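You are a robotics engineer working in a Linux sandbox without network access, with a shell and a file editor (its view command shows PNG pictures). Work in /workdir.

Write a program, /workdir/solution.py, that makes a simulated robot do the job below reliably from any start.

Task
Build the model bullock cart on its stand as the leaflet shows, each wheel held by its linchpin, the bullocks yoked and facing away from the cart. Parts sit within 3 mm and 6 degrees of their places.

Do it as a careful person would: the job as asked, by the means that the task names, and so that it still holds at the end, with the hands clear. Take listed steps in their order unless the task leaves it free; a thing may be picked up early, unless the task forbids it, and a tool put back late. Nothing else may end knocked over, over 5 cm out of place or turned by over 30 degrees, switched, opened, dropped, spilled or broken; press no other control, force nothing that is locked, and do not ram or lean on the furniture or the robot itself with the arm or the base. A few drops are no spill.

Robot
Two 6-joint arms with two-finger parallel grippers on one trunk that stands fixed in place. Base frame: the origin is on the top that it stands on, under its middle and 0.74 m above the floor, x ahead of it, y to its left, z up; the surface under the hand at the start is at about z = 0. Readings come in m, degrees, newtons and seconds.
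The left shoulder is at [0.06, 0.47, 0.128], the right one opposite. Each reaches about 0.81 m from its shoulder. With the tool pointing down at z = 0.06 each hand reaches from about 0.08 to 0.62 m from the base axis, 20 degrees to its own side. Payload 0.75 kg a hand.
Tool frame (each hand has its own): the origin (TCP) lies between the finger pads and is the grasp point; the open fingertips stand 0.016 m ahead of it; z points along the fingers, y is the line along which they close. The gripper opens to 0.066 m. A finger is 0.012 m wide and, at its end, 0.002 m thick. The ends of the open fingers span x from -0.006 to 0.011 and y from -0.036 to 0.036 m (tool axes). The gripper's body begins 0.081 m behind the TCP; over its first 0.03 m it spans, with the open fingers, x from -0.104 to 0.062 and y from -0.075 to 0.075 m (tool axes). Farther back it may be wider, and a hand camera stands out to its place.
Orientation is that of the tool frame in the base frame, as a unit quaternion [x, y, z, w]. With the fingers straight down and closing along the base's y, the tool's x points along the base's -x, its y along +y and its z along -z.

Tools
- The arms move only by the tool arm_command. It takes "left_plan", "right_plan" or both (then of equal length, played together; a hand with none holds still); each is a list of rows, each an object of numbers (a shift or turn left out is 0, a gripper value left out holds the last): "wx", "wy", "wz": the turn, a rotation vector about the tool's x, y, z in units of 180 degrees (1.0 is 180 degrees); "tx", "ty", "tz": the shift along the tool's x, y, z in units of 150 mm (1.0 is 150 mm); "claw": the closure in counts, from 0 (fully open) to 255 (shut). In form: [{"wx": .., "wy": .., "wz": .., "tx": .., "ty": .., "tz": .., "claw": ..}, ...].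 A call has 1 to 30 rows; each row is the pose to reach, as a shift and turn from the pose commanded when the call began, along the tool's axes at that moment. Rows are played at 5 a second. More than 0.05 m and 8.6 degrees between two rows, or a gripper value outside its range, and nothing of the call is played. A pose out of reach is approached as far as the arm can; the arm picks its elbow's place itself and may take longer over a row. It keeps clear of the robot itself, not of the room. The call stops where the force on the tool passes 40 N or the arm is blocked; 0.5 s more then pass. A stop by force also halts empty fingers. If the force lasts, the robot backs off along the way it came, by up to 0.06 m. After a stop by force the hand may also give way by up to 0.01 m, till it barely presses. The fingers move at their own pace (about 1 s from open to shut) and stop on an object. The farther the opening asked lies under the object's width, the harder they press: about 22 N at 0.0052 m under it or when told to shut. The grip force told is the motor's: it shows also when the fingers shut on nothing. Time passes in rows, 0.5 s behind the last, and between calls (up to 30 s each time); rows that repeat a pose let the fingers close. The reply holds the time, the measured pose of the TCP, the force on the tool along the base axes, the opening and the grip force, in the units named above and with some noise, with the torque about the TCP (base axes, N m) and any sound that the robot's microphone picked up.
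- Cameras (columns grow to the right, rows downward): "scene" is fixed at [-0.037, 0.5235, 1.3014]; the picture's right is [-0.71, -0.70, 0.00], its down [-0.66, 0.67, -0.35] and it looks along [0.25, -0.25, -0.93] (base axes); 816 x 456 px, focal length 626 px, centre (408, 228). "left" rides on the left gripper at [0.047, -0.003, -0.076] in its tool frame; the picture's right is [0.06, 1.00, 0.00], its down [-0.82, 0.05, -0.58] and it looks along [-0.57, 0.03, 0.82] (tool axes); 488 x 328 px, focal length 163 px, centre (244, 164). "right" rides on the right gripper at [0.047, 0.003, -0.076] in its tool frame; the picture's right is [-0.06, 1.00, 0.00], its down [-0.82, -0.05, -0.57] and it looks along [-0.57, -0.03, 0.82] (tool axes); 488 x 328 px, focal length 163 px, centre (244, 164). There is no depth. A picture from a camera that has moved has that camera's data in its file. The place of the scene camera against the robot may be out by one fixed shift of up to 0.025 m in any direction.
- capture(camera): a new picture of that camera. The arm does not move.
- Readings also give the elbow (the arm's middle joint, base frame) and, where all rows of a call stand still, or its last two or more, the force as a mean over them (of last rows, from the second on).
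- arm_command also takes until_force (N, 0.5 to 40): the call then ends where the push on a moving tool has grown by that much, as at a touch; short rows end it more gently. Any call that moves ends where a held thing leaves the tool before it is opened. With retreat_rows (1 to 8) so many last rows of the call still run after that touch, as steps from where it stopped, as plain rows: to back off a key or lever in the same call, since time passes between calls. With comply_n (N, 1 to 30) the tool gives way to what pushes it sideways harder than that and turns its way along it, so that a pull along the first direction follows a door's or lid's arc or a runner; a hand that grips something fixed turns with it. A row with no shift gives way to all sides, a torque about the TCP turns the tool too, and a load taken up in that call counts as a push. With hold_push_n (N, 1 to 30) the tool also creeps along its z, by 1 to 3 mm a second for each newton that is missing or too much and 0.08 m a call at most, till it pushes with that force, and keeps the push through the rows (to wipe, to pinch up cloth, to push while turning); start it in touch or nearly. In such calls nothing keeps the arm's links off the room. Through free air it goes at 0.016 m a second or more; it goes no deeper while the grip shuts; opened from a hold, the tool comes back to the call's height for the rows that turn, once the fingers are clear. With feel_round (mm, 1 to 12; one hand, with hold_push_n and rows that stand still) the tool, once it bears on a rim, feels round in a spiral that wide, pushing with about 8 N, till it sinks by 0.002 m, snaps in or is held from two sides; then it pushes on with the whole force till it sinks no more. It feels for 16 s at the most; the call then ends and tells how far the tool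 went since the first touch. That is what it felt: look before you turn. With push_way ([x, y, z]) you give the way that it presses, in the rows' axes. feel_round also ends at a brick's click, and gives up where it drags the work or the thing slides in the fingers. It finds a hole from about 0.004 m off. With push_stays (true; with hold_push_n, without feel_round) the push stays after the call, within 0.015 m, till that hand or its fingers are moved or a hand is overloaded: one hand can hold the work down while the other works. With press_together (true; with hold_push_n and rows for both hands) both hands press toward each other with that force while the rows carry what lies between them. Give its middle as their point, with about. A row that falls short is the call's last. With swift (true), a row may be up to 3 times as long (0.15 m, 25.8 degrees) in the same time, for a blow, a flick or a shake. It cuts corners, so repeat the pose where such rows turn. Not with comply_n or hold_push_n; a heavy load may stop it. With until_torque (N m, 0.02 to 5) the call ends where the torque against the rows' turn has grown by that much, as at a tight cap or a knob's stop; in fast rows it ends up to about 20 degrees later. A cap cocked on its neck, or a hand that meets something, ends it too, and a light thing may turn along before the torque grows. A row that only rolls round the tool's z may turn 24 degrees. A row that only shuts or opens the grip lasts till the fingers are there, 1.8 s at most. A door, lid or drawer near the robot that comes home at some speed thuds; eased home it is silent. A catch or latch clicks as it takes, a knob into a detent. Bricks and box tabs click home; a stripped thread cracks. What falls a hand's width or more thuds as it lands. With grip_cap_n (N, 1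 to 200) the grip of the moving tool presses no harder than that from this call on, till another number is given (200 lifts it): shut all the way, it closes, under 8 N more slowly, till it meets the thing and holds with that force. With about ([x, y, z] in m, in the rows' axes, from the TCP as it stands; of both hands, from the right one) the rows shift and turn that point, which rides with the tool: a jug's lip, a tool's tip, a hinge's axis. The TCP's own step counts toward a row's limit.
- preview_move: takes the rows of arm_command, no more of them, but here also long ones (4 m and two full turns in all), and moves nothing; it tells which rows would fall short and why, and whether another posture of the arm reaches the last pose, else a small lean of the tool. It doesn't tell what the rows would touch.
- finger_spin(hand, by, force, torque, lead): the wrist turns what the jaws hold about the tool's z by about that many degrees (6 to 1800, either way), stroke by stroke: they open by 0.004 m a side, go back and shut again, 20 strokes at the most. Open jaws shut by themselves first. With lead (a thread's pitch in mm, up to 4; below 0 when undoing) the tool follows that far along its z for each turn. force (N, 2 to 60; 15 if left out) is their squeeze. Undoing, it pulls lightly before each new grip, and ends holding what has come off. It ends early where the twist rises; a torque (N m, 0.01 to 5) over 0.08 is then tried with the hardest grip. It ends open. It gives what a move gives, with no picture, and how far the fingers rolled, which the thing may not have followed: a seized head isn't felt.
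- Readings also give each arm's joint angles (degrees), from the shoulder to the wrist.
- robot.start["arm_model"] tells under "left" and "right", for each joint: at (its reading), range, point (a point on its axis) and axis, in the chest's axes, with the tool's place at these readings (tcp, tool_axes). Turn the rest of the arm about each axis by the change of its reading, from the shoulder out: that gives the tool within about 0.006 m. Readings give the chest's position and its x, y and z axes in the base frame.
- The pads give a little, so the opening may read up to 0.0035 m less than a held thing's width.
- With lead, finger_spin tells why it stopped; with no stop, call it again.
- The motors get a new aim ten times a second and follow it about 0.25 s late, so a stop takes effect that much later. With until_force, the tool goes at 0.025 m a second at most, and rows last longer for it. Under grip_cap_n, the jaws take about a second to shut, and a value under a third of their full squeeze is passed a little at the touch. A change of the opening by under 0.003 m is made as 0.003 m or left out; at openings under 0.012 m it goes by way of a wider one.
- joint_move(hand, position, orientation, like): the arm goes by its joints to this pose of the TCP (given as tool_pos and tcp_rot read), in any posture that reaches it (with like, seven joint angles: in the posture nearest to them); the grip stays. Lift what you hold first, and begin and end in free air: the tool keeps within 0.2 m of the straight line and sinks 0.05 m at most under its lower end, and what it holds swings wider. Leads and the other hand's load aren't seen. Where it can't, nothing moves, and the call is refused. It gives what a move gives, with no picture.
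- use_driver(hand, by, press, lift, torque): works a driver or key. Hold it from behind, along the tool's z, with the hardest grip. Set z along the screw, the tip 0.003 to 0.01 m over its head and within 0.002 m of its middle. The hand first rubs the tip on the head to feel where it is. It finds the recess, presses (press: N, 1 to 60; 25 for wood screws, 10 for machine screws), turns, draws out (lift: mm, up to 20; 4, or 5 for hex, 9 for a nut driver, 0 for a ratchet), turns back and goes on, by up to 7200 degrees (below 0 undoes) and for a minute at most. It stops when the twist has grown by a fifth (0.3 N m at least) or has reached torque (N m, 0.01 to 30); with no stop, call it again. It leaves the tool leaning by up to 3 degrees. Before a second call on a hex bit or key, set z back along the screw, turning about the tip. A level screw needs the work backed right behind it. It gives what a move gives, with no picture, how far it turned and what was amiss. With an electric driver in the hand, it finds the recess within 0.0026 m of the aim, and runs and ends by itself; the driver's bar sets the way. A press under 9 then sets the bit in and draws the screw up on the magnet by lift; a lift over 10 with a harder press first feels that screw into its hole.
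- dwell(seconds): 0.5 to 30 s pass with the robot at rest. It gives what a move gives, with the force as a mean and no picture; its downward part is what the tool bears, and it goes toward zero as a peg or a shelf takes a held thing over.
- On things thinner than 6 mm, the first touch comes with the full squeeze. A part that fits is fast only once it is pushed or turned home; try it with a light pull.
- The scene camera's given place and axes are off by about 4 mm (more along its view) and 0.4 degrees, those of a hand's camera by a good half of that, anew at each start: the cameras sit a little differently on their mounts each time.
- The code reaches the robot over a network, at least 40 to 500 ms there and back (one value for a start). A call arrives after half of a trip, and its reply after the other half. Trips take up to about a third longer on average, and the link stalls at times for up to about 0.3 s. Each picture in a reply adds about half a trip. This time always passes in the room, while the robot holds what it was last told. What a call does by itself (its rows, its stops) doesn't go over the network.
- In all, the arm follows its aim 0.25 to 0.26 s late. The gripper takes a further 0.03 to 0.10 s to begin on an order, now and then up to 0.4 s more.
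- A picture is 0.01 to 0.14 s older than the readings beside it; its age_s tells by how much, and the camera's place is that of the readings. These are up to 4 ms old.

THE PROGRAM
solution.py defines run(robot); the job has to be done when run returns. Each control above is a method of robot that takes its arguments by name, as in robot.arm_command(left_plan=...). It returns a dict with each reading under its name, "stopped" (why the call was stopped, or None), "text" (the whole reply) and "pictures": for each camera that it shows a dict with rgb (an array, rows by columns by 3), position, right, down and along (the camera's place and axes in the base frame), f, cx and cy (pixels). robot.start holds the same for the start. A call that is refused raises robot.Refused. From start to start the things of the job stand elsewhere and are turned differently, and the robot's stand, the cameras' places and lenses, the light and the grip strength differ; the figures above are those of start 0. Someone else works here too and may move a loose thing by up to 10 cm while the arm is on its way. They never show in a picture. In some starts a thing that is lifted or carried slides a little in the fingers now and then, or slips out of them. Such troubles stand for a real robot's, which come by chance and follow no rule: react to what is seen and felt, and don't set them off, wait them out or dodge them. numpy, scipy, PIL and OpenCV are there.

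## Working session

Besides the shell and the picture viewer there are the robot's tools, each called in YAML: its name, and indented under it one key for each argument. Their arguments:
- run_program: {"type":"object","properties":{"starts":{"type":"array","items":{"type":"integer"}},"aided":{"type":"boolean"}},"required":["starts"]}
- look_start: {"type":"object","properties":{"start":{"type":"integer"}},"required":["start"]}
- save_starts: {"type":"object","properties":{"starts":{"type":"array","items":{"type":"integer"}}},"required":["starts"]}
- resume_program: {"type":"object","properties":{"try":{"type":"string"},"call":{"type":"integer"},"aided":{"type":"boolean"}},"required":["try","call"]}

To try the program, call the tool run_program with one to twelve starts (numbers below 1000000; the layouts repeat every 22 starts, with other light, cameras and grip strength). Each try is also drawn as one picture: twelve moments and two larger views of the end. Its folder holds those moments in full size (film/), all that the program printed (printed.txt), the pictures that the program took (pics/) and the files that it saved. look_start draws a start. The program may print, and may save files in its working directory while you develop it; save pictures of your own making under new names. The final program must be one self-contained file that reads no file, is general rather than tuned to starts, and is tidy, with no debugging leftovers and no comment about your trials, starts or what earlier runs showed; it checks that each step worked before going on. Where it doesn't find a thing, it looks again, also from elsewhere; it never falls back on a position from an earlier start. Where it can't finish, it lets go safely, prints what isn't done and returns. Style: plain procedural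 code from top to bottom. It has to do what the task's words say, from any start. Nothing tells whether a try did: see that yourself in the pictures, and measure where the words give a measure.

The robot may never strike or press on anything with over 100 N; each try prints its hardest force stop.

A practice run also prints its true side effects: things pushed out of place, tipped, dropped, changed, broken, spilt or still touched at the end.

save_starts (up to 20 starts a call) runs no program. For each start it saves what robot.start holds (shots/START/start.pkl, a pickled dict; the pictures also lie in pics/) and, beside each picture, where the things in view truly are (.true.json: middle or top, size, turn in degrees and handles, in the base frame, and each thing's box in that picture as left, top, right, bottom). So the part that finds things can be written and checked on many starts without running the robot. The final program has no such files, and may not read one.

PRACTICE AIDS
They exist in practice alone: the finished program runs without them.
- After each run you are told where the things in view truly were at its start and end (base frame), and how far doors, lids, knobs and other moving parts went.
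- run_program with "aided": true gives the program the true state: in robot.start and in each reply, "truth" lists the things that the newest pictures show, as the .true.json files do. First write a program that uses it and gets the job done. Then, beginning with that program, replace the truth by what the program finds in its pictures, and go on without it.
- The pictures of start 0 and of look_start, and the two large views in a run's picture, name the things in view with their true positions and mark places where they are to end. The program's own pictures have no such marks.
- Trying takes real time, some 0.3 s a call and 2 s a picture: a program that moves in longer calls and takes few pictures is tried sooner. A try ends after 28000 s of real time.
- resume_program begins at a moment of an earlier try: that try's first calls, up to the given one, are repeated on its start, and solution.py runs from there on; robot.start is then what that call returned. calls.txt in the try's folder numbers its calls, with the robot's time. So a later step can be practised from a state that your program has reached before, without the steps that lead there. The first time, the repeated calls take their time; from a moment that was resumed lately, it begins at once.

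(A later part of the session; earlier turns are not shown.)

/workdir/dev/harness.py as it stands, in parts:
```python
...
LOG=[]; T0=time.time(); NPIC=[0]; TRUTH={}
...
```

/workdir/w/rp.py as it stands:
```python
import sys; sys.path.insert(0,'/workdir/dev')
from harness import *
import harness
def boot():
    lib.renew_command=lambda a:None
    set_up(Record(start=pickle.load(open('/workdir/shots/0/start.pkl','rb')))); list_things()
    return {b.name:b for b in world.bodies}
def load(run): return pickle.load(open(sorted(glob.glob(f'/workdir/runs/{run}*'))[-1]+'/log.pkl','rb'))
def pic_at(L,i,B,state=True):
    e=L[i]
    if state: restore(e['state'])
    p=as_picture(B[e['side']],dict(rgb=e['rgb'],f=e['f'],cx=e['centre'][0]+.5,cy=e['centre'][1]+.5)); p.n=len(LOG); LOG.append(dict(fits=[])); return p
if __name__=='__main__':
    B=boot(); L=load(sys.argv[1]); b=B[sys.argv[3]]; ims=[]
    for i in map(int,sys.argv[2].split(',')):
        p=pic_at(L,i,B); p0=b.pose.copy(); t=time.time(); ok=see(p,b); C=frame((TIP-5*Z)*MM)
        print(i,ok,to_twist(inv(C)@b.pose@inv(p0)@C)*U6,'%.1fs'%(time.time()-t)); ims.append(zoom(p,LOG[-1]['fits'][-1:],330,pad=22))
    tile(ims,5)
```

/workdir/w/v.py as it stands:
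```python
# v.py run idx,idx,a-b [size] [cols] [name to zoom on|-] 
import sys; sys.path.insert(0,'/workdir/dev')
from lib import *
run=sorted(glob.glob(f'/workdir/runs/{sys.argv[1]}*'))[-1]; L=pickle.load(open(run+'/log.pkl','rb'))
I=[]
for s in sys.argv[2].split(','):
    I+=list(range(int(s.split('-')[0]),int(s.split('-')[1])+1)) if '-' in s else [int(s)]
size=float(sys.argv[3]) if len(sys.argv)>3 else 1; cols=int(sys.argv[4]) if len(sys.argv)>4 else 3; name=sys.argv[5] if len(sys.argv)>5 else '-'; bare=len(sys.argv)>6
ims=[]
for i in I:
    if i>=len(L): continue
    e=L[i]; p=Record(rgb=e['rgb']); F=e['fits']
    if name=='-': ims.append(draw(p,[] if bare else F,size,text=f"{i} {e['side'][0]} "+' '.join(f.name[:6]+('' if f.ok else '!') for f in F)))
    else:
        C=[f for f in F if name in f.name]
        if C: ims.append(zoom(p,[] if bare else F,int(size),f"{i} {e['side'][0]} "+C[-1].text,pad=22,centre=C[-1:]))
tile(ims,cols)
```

```bash
cd /workdir; cat > w/wide.py <<'E'
import sys; sys.path.insert(0,'/workdir/w')
from rp import *
harness.note=lambda *a:None
B=boot()
for run in sys.argv[1:]:
  L=load(run)
  for i,e in enumerate(L):
    W=[f for f in e['fits'] if f.ok and 'WIDE' in f.text]
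    if not W: continue
    out=[]
    for S,G in((.93,.02),(.88,.06)):
        lib.SUP,lib.GAIN=S,G
        p=pic_at(L,i,B)
        for f in e['fits']:
            b=B[f.name]; see(p,b,(0,) if b.form is BOARD or b.side else (0,1,3.5))
        out.append([g.text[len(g.name):]+('' if g.ok else ' REJ') for g in LOG[-1]['fits'] if g.name in [w.name for w in W]])
    print(run[-1],i,e['side'][0],[w.text for w in W],out[0] if 'WIDE' in str(out[0]) else 'narrow'+' REJ'*('REJ' in str(out[0])),'W' if 'WIDE' in str(out[1]) else 'n')
E
export OMP_NUM_THREADS=1; python3 w/wide.py 022_start0 > w/o0.txt & python3 w/wide.py 022_start4 > w/o1.txt; wait; cat w/o0.txt w/o1.txt | cut -c1-150
```

```text
0 40 r ['left wheel n213 s0.88 m0.65 e3.2 x0 WIDE'] [' n213 s0.88 m0.65 e3.2 x0 WIDE'] W
0 49 l ['stand n492 s0.85 m0.70 e4.5 x0 WIDE'] [' n492 s0.85 m0.70 e4.5 x0 WIDE'] n
0 72 l ['left linchpin n38 s0.95 m0.74 e1.5 x2 WIDE'] narrow n
0 76 r ['left linchpin n24 s0.85 m0.56 e0.1 x1 WIDE'] [' n24 s0.85 m0.56 e0.1 x1 WIDE'] W
0 86 r ['left linchpin n34 s0.86 m0.77 e1.6 x0 WIDE'] narrow n
0 87 l ['left linchpin n34 s1.00 m0.76 e1.4 x1 WIDE'] narrow n
0 126 l ['right linchpin n41 s0.95 m0.77 e1.8 x1 WIDE'] narrow n
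0 128 r ['right linchpin n59 s0.88 m0.56 e0.6 x2 WIDE'] [' n59 s0.88 m0.56 e0.6 x2 WIDE'] W
0 134 l ['right linchpin n39 s0.95 m0.76 e1.6 x1 WIDE'] narrow n
0 135 r ['right linchpin n53 s0.85 m0.53 e0.4 x6 WIDE'] [' n53 s0.85 m0.53 e0.4 x6 WIDE'] W
0 141 l ['stand n60 s0.88 m0.78 e2.3 x0 WIDE'] [' n60 s0.88 m0.78 e2.3 x0 WIDE'] W
0 143 l ['right linchpin n38 s1.00 m0.82 e1.9 x1 WIDE'] narrow n
0 144 r ['stand n183 s0.92 m0.77 e4.0 x2 WIDE', 'right linchpin n46 s0.82 m0.48 e-0.1 x5 WIDE'] [' n183 s0.92 m0.77 e4.0 x2 WIDE', ' n45 s0.78 m0.48 e
0 145 l ['right linchpin n33 s0.94 m0.80 e1.7 x0 WIDE'] narrow n
0 146 l ['right linchpin n34 s1.00 m0.77 e1.5 x2 WIDE'] narrow n
0 147 r ['right linchpin n54 s0.76 m0.61 e1.0 x6 WIDE'] [' n52 s0.75 m0.61 e1.1 x5 WIDE'] W
0 148 r ['right linchpin n64 s0.94 m0.67 e1.5 x4 WIDE'] [' n62 s0.87 m0.63 e1.2 x4 WIDE'] W
0 152 l ['right linchpin n36 s1.00 m0.81 e1.8 x1 WIDE'] narrow n
0 153 r ['right linchpin n41 s0.84 m0.56 e0.4 x4 WIDE'] [' n45 s1.00 m0.64 e0.9 x1 WIDE'] W
0 154 l ['right linchpin n31 s0.91 m0.77 e1.5 x1 WIDE'] narrow n
0 158 l ['right linchpin n71 s0.70 m0.60 e1.5 x2 WIDE'] [' n72 s0.71 m0.60 e1.4 x2 WIDE'] W
0 159 l ['right linchpin n67 s0.84 m0.58 e1.0 x4 WIDE'] [' n64 s0.81 m0.58 e1.0 x4 WIDE'] W
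0 162 l ['right linchpin n43 s1.00 m0.90 e2.6 x6 WIDE'] [' n43 s1.00 m0.90 e2.6 x6 WIDE'] W
0 169 r ['right linchpin n62 s0.82 m0.53 e0.5 x1 WIDE'] [' n62 s0.82 m0.53 e0.5 x1 WIDE'] W
0 175 l ['right linchpin n31 s0.91 m0.75 e1.3 x0 WIDE'] narrow n
0 177 r ['right linchpin n53 s0.83 m0.58 e0.7 x8 WIDE'] [' n51 s0.80 m0.56 e0.6 x8 WIDE'] W
0 185 l ['right linchpin n23 s0.68 m0.63 e0.6 x1 WIDE'] narrow n
0 210 r ['right linchpin n43 s0.80 m0.62 e0.7 x5 WIDE'] narrow n
0 212 l ['right linchpin n44 s0.90 m0.71 e1.4 x0 WIDE'] narrow n
0 233 l ['right linchpin n53 s0.85 m0.54 e0.5 x4 WIDE'] [' n53 s0.85 m0.54 e0.5 x4 WIDE'] W
0 238 l ['stand n73 s0.73 m0.58 e1.1 x13 WIDE'] [' n73 s0.73 m0.58 e1.1 x13 WIDE'] W
0 239 l ['stand n141 s0.82 m0.65 e2.7 x1 WIDE'] narrow n
0 240 l ['stand n256 s0.98 m0.85 e6.2 x8 WIDE'] [' n256 s0.98 m0.85 e6.2 x8 WIDE'] W
0 270 r ['black bullock n281 s0.80 m0.61 e3.3 x4 WIDE'] [' n281 s0.80 m0.61 e3.3 x4 WIDE'] W
0 300 r ['left rail n208 s0.79 m0.76 e4.2 x0 WIDE'] [' n208 s0.79 m0.76 e4.2 x0 WIDE'] n
0 306 l ['left rail n315 s0.86 m0.70 e4.0 x1 WIDE'] [' n315 s0.86 m0.70 e4.0 x1 WIDE'] W
0 315 l ['left rail n322 s0.80 m0.63 e3.4 x1 WIDE'] narrow n
0 319 r ['left rail n343 s0.87 m0.77 e6.5 x4 WIDE'] [' n343 s0.87 m0.77 e6.5 x4 WIDE'] W
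0 322 l ['left rail n294 s0.75 m0.60 e3.1 x1 WIDE'] narrow n
0 337 r ['left rail n448 s0.93 m0.82 e7.9 x4 WIDE'] [' n448 s0.93 m0.82 e7.9 x4 WIDE'] W
0 338 l ['left rail n297 s0.75 m0.58 e2.7 x1 WIDE'] narrow n
0 339 l ['left rail n329 s0.81 m0.69 e4.1 x1 WIDE'] [' n329 s0.81 m0.69 e4.1 x1 WIDE'] n
0 343 r ['bed n24 s0.80 m0.73 e1.1 x2 WIDE'] narrow n
0 344 l ['bed n219 s0.99 m0.80 e5.2 x9 WIDE'] [' n219 s0.99 m0.80 e5.2 x9 WIDE'] W
0 345 r ['bed n34 s0.69 m0.65 e0.9 x1 WIDE'] narrow n
0 346 l ['bed n240 s1.00 m0.79 e5.9 x10 WIDE'] [' n240 s1.00 m0.79 e5.9 x10 WIDE'] W
0 347 r ['bed n31 s0.70 m0.63 e0.7 x1 WIDE'] [' n25 s0.89 m0.81 e1.4 x1 WIDE'] W
0 348 l ['left rail n304 s0.74 m0.60 e3.0 x3 WIDE'] narrow n
0 356 l ['stand n84 s0.93 m0.76 e2.5 x0 WIDE'] [' n84 s0.93 m0.76 e2.5 x0 WIDE'] W
0 359 l ['left rail n279 s0.82 m0.68 e4.0 x2 WIDE'] narrow n
0 361 l ['left rail n264 s0.80 m0.68 e4.0 x0 WIDE'] [' n264 s0.80 m0.68 e4.0 x0 WIDE'] n
0 365 l ['left rail n258 s0.85 m0.73 e4.7 x1 WIDE'] narrow n
0 366 r ['left rail n358 s0.89 m0.75 e4.9 x6 WIDE'] [' n358 s0.89 m0.75 e4.9 x6 WIDE'] W
0 371 l ['left rail n240 s0.83 m0.69 e4.1 x1 WIDE'] narrow n
0 372 l ['left rail n281 s0.87 m0.76 e5.0 x5 WIDE'] [' n281 s0.87 m0.76 e5.0 x5 WIDE'] W
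0 378 r ['stand n178 s0.91 m0.75 e3.6 x0 WIDE', 'left rail n409 s0.90 m0.72 e6.0 x3 WIDE'] [' n178 s0.91 m0.75 e3.6 x0 WIDE', ' n418 s0.90 m0.69 e5.4 
0 382 r ['left rail n342 s0.90 m0.68 e4.5 x1 WIDE'] narrow n
0 383 l ['left rail n275 s0.85 m0.68 e3.5 x0 WIDE'] [' n275 s0.85 m0.68 e3.5 x0 WIDE'] n
0 384 r ['left rail n344 s0.89 m0.67 e4.4 x1 WIDE'] narrow n
0 385 l ['left rail n271 s0.83 m0.67 e3.4 x0 WIDE'] [' n271 s0.83 m0.67 e3.4 x0 WIDE'] n
0 387 r ['left rail n367 s0.91 m0.72 e5.5 x1 WIDE'] [' n367 s0.91 m0.72 e5.5 x1 WIDE'] n
0 388 l ['left rail n308 s0.90 m0.72 e4.1 x0 WIDE'] [' n308 s0.90 m0.72 e4.1 x0 WIDE'] n
0 393 l ['right rail n237 s0.82 m0.77 e5.0 x1 WIDE'] [' n237 s0.82 m0.77 e5.0 x1 WIDE'] W
0 394 l ['right rail n343 s0.85 m0.61 e3.3 x5 WIDE'] [' n343 s0.85 m0.61 e3.3 x5 WIDE'] W
0 395 l ['right rail n270 s0.79 m0.58 e2.6 x5 WIDE'] [' n270 s0.79 m0.58 e2.6 x5 WIDE'] W
0 396 l ['right rail n267 s0.78 m0.63 e3.4 x2 WIDE'] [' n278 s0.79 m0.63 e3.5 x19 WIDE'] W
0 398 l ['right rail n211 s0.76 m0.66 e4.0 x3 WIDE'] [' n211 s0.76 m0.66 e4.0 x3 WIDE'] W
0 399 r ['right rail n269 s0.80 m0.68 e4.5 x13 WIDE'] [' n269 s0.80 m0.68 e4.5 x13 WIDE'] W
0 403 l ['right rail n316 s0.84 m0.61 e3.2 x3 WIDE'] [' n316 s0.84 m0.61 e3.2 x3 WIDE'] W
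0 404 r ['right rail n322 s0.88 m0.76 e5.6 x3 WIDE'] [' n322 s0.88 m0.76 e5.6 x3 WIDE'] W
0 405 l ['right rail n302 s0.82 m0.65 e3.9 x2 WIDE'] [' n302 s0.82 m0.65 e3.9 x2 WIDE'] W
0 407 r ['right rail n281 s0.82 m0.74 e5.5 x2 WIDE'] [' n281 s0.82 m0.74 e5.5 x2 WIDE'] W
0 411 l ['right rail n270 s0.83 m0.67 e3.9 x3 WIDE'] [' n303 s0.83 m0.60 e3.1 x4 WIDE'] W
0 412 r ['right rail n347 s0.94 m0.79 e6.4 x23 WIDE'] [' n347 s0.94 m0.79 e6.4 x23 WIDE'] W
0 413 l ['right rail n296 s0.89 m0.67 e4.1 x0 WIDE'] [' n296 s0.89 m0.67 e4.1 x0 WIDE'] n
0 414 l ['right rail n301 s0.71 m0.64 e3.9 x9 WIDE'] narrow n
0 415 r ['right rail n259 s0.85 m0.77 e5.5 x4 WIDE'] [' n259 s0.85 m0.77 e5.5 x4 WIDE'] W
0 419 l ['right rail n261 s0.87 m0.69 e4.1 x3 WIDE'] [' n261 s0.87 m0.69 e4.1 x3 WIDE'] W
0 420 r ['right rail n310 s0.87 m0.73 e5.5 x6 WIDE'] [' n310 s0.87 m0.73 e5.5 x6 WIDE'] n
0 421 l ['right rail n322 s0.84 m0.72 e5.1 x3 WIDE'] [' n322 s0.84 m0.72 e5.1 x3 WIDE'] W
0 436 l ['right rail n251 s0.80 m0.68 e3.9 x0 WIDE'] narrow n
0 444 l ['stand n88 s0.75 m0.65 e1.6 x0 WIDE', 'right rail n242 s0.79 m0.66 e3.6 x1 WIDE'] [' n88 s0.75 m0.65 e1.6 x0 WIDE', ' n242 s0.79 m0.66 e3.6 x
0 453 r ['right rail n306 s0.88 m0.77 e5.9 x1 WIDE'] narrow n
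0 454 l ['right rail n252 s0.83 m0.74 e4.6 x4 WIDE'] [' n269 s0.83 m0.74 e4.5 x0 WIDE'] n
0 463 r ['right rail n378 s0.87 m0.79 e7.0 x4 WIDE'] [' n378 s0.87 m0.79 e7.0 x4 WIDE'] W
0 466 l ['right rail n264 s0.85 m0.72 e4.3 x1 WIDE'] [' n264 s0.85 m0.72 e4.3 x1 WIDE'] W
0 470 l ['right rail n255 s0.82 m0.70 e4.3 x1 WIDE'] [' n255 s0.82 m0.70 e4.3 x1 WIDE'] n
0 475 r ['stand n94 s0.86 m0.72 e2.5 x0 WIDE'] [' n94 s0.86 m0.72 e2.5 x0 WIDE'] W
0 494 l ['stand n107 s0.80 m0.64 e2.2 x0 WIDE'] [' n107 s0.80 m0.64 e2.2 x0 WIDE'] W
0 496 l ['doll n60 s0.83 m0.74 e2.3 x1 WIDE'] [' n65 s0.87 m0.75 e2.3 x0 WIDE'] n
0 499 r ['doll n51 s0.91 m0.54 e0.4 x0 WIDE'] [' n51 s0.91 m0.54 e0.4 x0 WIDE'] W
0 500 l ['doll n59 s0.84 m0.72 e2.0 x1 WIDE'] [' n59 s0.84 m0.72 e2.0 x1 WIDE'] W
0 501 l ['stand n115 s0.81 m0.62 e2.0 x0 WIDE'] [' n115 s0.81 m0.62 e2.0 x0 WIDE'] W
0 505 l ['doll n52 s0.76 m0.70 e1.8 x0 WIDE'] narrow n
0 506 l ['stand n119 s0.86 m0.73 e2.8 x0 WIDE'] [' n119 s0.86 m0.73 e2.8 x0 WIDE'] W
0 508 l ['doll n62 s0.87 m0.75 e2.2 x0 WIDE'] [' n62 s0.87 m0.75 e2.2 x0 WIDE'] W
0 509 r ['doll n44 s0.94 m0.72 e1.5 x0 WIDE'] [' n44 s0.94 m0.72 e1.5 x0 WIDE'] W
0 510 l ['doll n60 s0.85 m0.74 e2.1 x1 WIDE'] [' n60 s0.85 m0.74 e2.1 x1 WIDE'] W
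0 515 l ['doll n56 s0.89 m0.85 e2.9 x1 WIDE'] [' n56 s0.89 m0.85 e2.9 x1 WIDE'] W
0 518 l ['stand n121 s0.89 m0.71 e2.7 x0 WIDE'] [' n121 s0.89 m0.71 e2.7 x0 WIDE'] W
0 520 l ['doll n60 s0.84 m0.75 e2.2 x1 WIDE'] [' n60 s0.84 m0.75 e2.2 x1 WIDE'] W
0 533 r ['yoke n166 s0.92 m0.63 e2.7 x0 WIDE'] [' n166 s0.92 m0.63 e2.7 x0 WIDE'] W
0 534 l ['yoke n207 s0.96 m0.69 e3.4 x0 WIDE'] narrow n
0 559 l ['black bullock n151 s0.83 m0.71 e2.7 x0 WIDE'] [' n151 s0.83 m0.71 e2.7 x0 WIDE'] W
0 561 l ['yoke n207 s0.95 m0.73 e3.9 x1 WIDE'] [' n207 s0.95 m0.73 e3.9 x1 WIDE'] n
0 562 l ['yoke n195 s0.98 m0.71 e3.4 x0 WIDE'] narrow n
0 565 l ['black bullock n66 s0.81 m0.66 e1.5 x1 WIDE'] [' n66 s0.81 m0.66 e1.5 x1 WIDE'] W
0 567 l ['right wheel n34 s0.92 m0.66 e0.9 x0 WIDE'] [' n34 s0.92 m0.66 e0.9 x0 WIDE'] W
0 569 l ['black bullock n198 s0.90 m0.73 e3.6 x2 WIDE'] [' n198 s0.90 m0.73 e3.6 x2 WIDE'] W
0 579 l ['black bullock n86 s0.88 m0.70 e2.1 x0 WIDE'] [' n86 s0.88 m0.70 e2.1 x0 WIDE'] n
4 34 r ['left wheel n154 s0.90 m0.65 e2.6 x0 WIDE'] [' n154 s0.90 m0.65 e2.6 x0 WIDE'] W
4 40 l ['left wheel n121 s0.87 m0.63 e2.2 x0 WIDE'] [' n121 s0.87 m0.63 e2.2 x0 WIDE'] W
4 50 l ['stand n483 s0.69 m0.61 e3.1 x0 WIDE'] [' n483 s0.69 m0.61 e3.1 x0 WIDE'] W
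4 55 l ['right wheel n216 s0.88 m0.60 e2.4 x0 WIDE'] [' n216 s0.88 m0.60 e2.4 x0 WIDE'] W
4 66 r ['left linchpin n65 s0.74 m0.58 e1.0 x0 WIDE'] [' n65 s0.74 m0.58 e1.0 x0 WIDE'] W
4 67 r ['left linchpin n87 s0.87 m0.62 e1.5 x0 WIDE'] [' n86 s0.87 m0.63 e1.7 x0 WIDE'] W
4 71 r ['left linchpin n62 s0.85 m0.56 e0.7 x1 WIDE'] narrow REJ n
4 72 r ['left linchpin n60 s0.82 m0.72 e2.0 x1 WIDE'] [' n62 s0.81 m0.73 e2.1 x0 WIDE'] W
4 79 l ['left linchpin n39 s0.97 m0.66 e0.9 x0 WIDE'] [' n38 s0.95 m0.68 e1.0 x0 WIDE'] W
4 88 r ['left linchpin n53 s0.81 m0.64 e1.2 x1 WIDE'] narrow n
4 93 r ['left linchpin n57 s0.76 m0.57 e0.9 x1 WIDE'] [' n60 s0.77 m0.55 e0.7 x5 WIDE'] W
4 96 l ['right linchpin n60 s0.78 m0.71 e1.9 x3 WIDE'] narrow n
4 108 r ['right linchpin n55 s0.90 m0.81 e2.6 x0 WIDE'] [' n55 s0.90 m0.82 e2.7 x0 WIDE'] W
4 113 l ['right linchpin n45 s0.84 m0.66 e1.3 x0 WIDE'] narrow n
4 125 l ['stand n97 s1.00 m0.82 e2.9 x0 WIDE'] [' n97 s1.00 m0.82 e2.9 x0 WIDE'] W
4 131 l ['right linchpin n38 s0.95 m0.73 e1.4 x3 WIDE'] narrow n
4 139 l ['right linchpin n105 s0.90 m0.70 e2.6 x1 WIDE'] [' n106 s0.91 m0.73 e2.8 x1 WIDE'] W
4 155 l ['right linchpin n106 s0.90 m0.71 e2.7 x3 WIDE'] [' n105 s0.89 m0.73 e2.9 x3 WIDE'] W
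4 160 l ['right linchpin n80 s0.92 m0.78 e2.8 x2 WIDE'] [' n81 s0.88 m0.75 e2.6 x8 WIDE'] W
4 162 r ['right linchpin n48 s0.70 m0.57 e0.7 x0 WIDE'] [' n50 s0.72 m0.57 e0.8 x3 WIDE'] W
4 174 l ['right linchpin n79 s0.89 m0.58 e1.1 x0 WIDE'] narrow n
4 182 l ['right linchpin n91 s0.75 m0.68 e2.4 x1 WIDE'] [' n93 s0.77 m0.65 e2.1 x1 WIDE'] W
4 192 l ['right linchpin n102 s0.93 m0.72 e2.7 x27 WIDE'] [' n84 s0.76 m0.63 e1.8 x21 WIDE'] W
4 196 l ['right linchpin n88 s0.96 m0.75 e2.6 x6 WIDE'] [' n85 s0.94 m0.71 e2.2 x25 WIDE'] W
4 201 r ['right linchpin n72 s0.87 m0.54 e0.6 x1 WIDE'] [' n68 s0.82 m0.54 e0.6 x1 WIDE'] W
4 226 l ['right linchpin n47 s0.74 m0.54 e0.4 x1 WIDE'] [' n45 s0.73 m0.51 e0.2 x1 WIDE'] W
4 229 l ['white bullock n254 s0.89 m0.64 e3.0 x1 WIDE'] [' n246 s0.88 m0.63 e2.9 x15 WIDE'] W
4 273 r ['black bullock n194 s0.81 m0.66 e3.1 x0 WIDE'] [' n194 s0.81 m0.66 e3.1 x0 WIDE'] W
4 274 l ['black bullock n264 s0.91 m0.71 e4.2 x1 WIDE'] [' n264 s0.91 m0.71 e4.2 x1 WIDE'] W
4 286 r ['bed n421 s0.92 m0.74 e6.6 x1 WIDE'] [' n421 s0.92 m0.74 e6.6 x1 WIDE'] W
4 288 r ['bed n368 s0.80 m0.63 e4.4 x5 WIDE'] [' n368 s0.80 m0.63 e4.4 x5 WIDE'] W
4 305 l ['left rail n146 s0.80 m0.72 e3.8 x1 WIDE'] [' n146 s0.80 m0.72 e3.8 x1 WIDE'] W
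4 306 l ['left rail n226 s0.77 m0.71 e4.3 x0 WIDE'] narrow n
4 313 r ['left rail n450 s0.91 m0.72 e6.1 x4 WIDE'] [' n450 s0.91 m0.72 e6.1 x4 WIDE'] n
4 324 l ['left rail n123 s0.75 m0.69 e3.1 x1 WIDE'] [' n123 s0.75 m0.69 e3.1 x1 WIDE'] W
4 326 r ['left rail n342 s0.92 m0.72 e5.2 x1 WIDE'] narrow n
4 332 l ['right rail n136 s0.74 m0.67 e3.2 x3 WIDE'] [' n136 s0.74 m0.67 e3.2 x3 WIDE'] n
4 336 l ['stand n31 s0.80 m0.60 e0.2 x0 WIDE'] [' n31 s0.80 m0.60 e0.2 x0 WIDE'] W
4 358 l ['doll n65 s0.83 m0.79 e2.9 x0 WIDE'] narrow n
4 359 l ['doll n56 s0.78 m0.70 e1.8 x0 WIDE'] [' n56 s0.78 m0.70 e1.8 x0 WIDE'] n
4 364 l ['stand n151 s0.92 m0.74 e3.6 x0 WIDE'] [' n151 s0.92 m0.74 e3.6 x0 WIDE'] n
4 366 l ['doll n50 s0.74 m0.66 e1.5 x1 WIDE'] narrow n
4 373 l ['doll n53 s0.77 m0.64 e1.3 x1 WIDE'] [' n53 s0.77 m0.64 e1.3 x1 WIDE'] n
4 376 l ['doll n51 s0.78 m0.69 e1.7 x1 WIDE'] narrow n
4 379 r ['doll n56 s0.91 m0.57 e0.7 x0 WIDE'] [' n56 s0.91 m0.57 e0.7 x0 WIDE'] W
4 380 l ['doll n58 s0.83 m0.66 e1.4 x0 WIDE'] [' n58 s0.83 m0.66 e1.4 x0 WIDE'] W
4 383 l ['doll n83 s0.87 m0.86 e3.5 x2 WIDE'] [' n83 s0.87 m0.86 e3.5 x2 WIDE'] n
4 384 l ['doll n44 s0.86 m0.88 e2.8 x1 WIDE'] [' n44 s0.86 m0.88 e2.8 x1 WIDE'] W
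4 394 l ['doll n67 s0.92 m0.76 e2.2 x1 WIDE'] [' n67 s0.92 m0.76 e2.2 x1 WIDE'] n
4 397 l ['doll n60 s0.84 m0.75 e2.1 x1 WIDE'] [' n60 s0.84 m0.75 e2.1 x1 WIDE'] n
4 398 r ['doll n61 s0.97 m0.62 e1.1 x1 WIDE'] [' n61 s0.97 m0.62 e1.1 x1 WIDE'] W
4 399 l ['doll n60 s0.83 m0.73 e2.0 x1 WIDE'] narrow n
4 406 l ['doll n63 s0.85 m0.64 e1.2 x0 WIDE'] [' n63 s0.85 m0.64 e1.2 x0 WIDE'] n
4 416 l ['doll n54 s0.83 m0.72 e1.9 x1 WIDE'] [' n54 s0.83 m0.72 e1.9 x1 WIDE'] W
4 417 r ['doll n68 s0.99 m0.64 e1.4 x1 WIDE'] [' n68 s0.99 m0.64 e1.4 x1 WIDE'] W
4 418 l ['doll n54 s0.80 m0.70 e1.7 x1 WIDE'] [' n54 s0.80 m0.70 e1.7 x1 WIDE'] n
4 421 l ['doll n54 s0.82 m0.71 e1.8 x1 WIDE'] [' n54 s0.82 m0.71 e1.8 x1 WIDE'] W
4 425 l ['doll n55 s0.64 m0.60 e1.3 x4 WIDE'] narrow n
4 426 l ['stand n114 s0.74 m0.53 e0.8 x0 WIDE'] [' n114 s0.74 m0.53 e0.8 x0 WIDE'] W
4 427 r ['doll n67 s0.94 m0.73 e2.1 x6 WIDE'] [' n67 s0.94 m0.73 e2.1 x6 WIDE'] W
4 430 l ['doll n56 s0.84 m0.75 e2.1 x1 WIDE'] [' n56 s0.84 m0.75 e2.1 x1 WIDE'] W
4 436 l ['doll n51 s0.79 m0.73 e2.0 x0 WIDE'] narrow n
4 441 l ['doll n60 s0.91 m0.85 e2.8 x0 WIDE'] [' n60 s0.91 m0.85 e2.8 x0 WIDE'] n
4 448 l ['doll n66 s0.84 m0.70 e1.9 x1 WIDE'] [' n66 s0.84 m0.70 e1.9 x1 WIDE'] n
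4 452 r ['stand n40 s0.78 m0.50 e-0.1 x3 WIDE', 'bed n275 s0.86 m0.71 e4.7 x7 WIDE'] [' n40 s0.78 m0.50 e-0.1 x3 WIDE', ' n275 s0.86 m0.71 e4.7 x7 WID
4 453 l ['stand n132 s0.86 m0.68 e2.6 x2 WIDE', 'bed n142 s0.99 m0.83 e4.7 x7 WIDE', 'doll n63 s0.75 m0.69 e1.8 x1 WIDE'] [' n132 s0.86 m0.68 e2.6 x2 
4 457 l ['doll n68 s0.82 m0.69 e1.7 x1 WIDE'] [' n68 s0.82 m0.69 e1.7 x1 WIDE'] W
4 460 r ['doll n58 s0.90 m0.56 e0.6 x1 WIDE'] [' n58 s0.90 m0.56 e0.6 x1 WIDE'] W
4 461 l ['doll n68 s0.81 m0.69 e1.8 x0 WIDE'] [' n68 s0.81 m0.69 e1.8 x0 WIDE'] n
4 474 l ['doll n56 s0.78 m0.69 e1.7 x0 WIDE'] [' n56 s0.78 m0.69 e1.7 x0 WIDE'] W
4 477 l ['doll n63 s0.89 m0.74 e2.0 x0 WIDE'] [' n63 s0.89 m0.74 e2.0 x0 WIDE'] W
4 478 r ['doll n48 s0.92 m0.65 e1.1 x1 WIDE'] [' n48 s0.92 m0.65 e1.1 x1 WIDE'] W
4 479 l ['doll n62 s0.87 m0.73 e1.9 x1 WIDE'] [' n62 s0.87 m0.73 e1.9 x1 WIDE'] n
4 486 l ['doll n55 s0.78 m0.70 e1.7 x1 WIDE'] [' n55 s0.78 m0.70 e1.7 x1 WIDE'] W
4 493 l ['doll n57 s0.83 m0.70 e1.9 x2 WIDE'] [' n57 s0.83 m0.70 e1.9 x2 WIDE'] n
4 495 r ['bed n127 s0.89 m0.67 e2.4 x1 WIDE', 'doll n58 s0.98 m0.73 e1.9 x2 WIDE'] [' n127 s0.89 m0.67 e2.4 x1 WIDE', ' n55 s0.93 m0.67 e1.4 x16 WIDE'
4 497 l ['doll n61 s0.70 m0.64 e1.6 x3 WIDE'] narrow n
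4 498 r ['doll n23 s1.00 m0.54 e-0.1 x4 WIDE'] [' n23 s1.00 m0.54 e-0.1 x4 WIDE'] W
4 499 l ['doll n49 s0.73 m0.65 e1.3 x1 WIDE'] [' n49 s0.73 m0.65 e1.3 x1 WIDE'] W
```

```bash
cd /workdir; python3 w/v.py 022_start4 416,417,418,421,427,430,477,478 330 4 doll; cp w/a.png w/b.png; python3 w/v.py 022_start0 403,404,405,407,411,412,413,415 380 4 "right rail"
```

```text
(no output)
```

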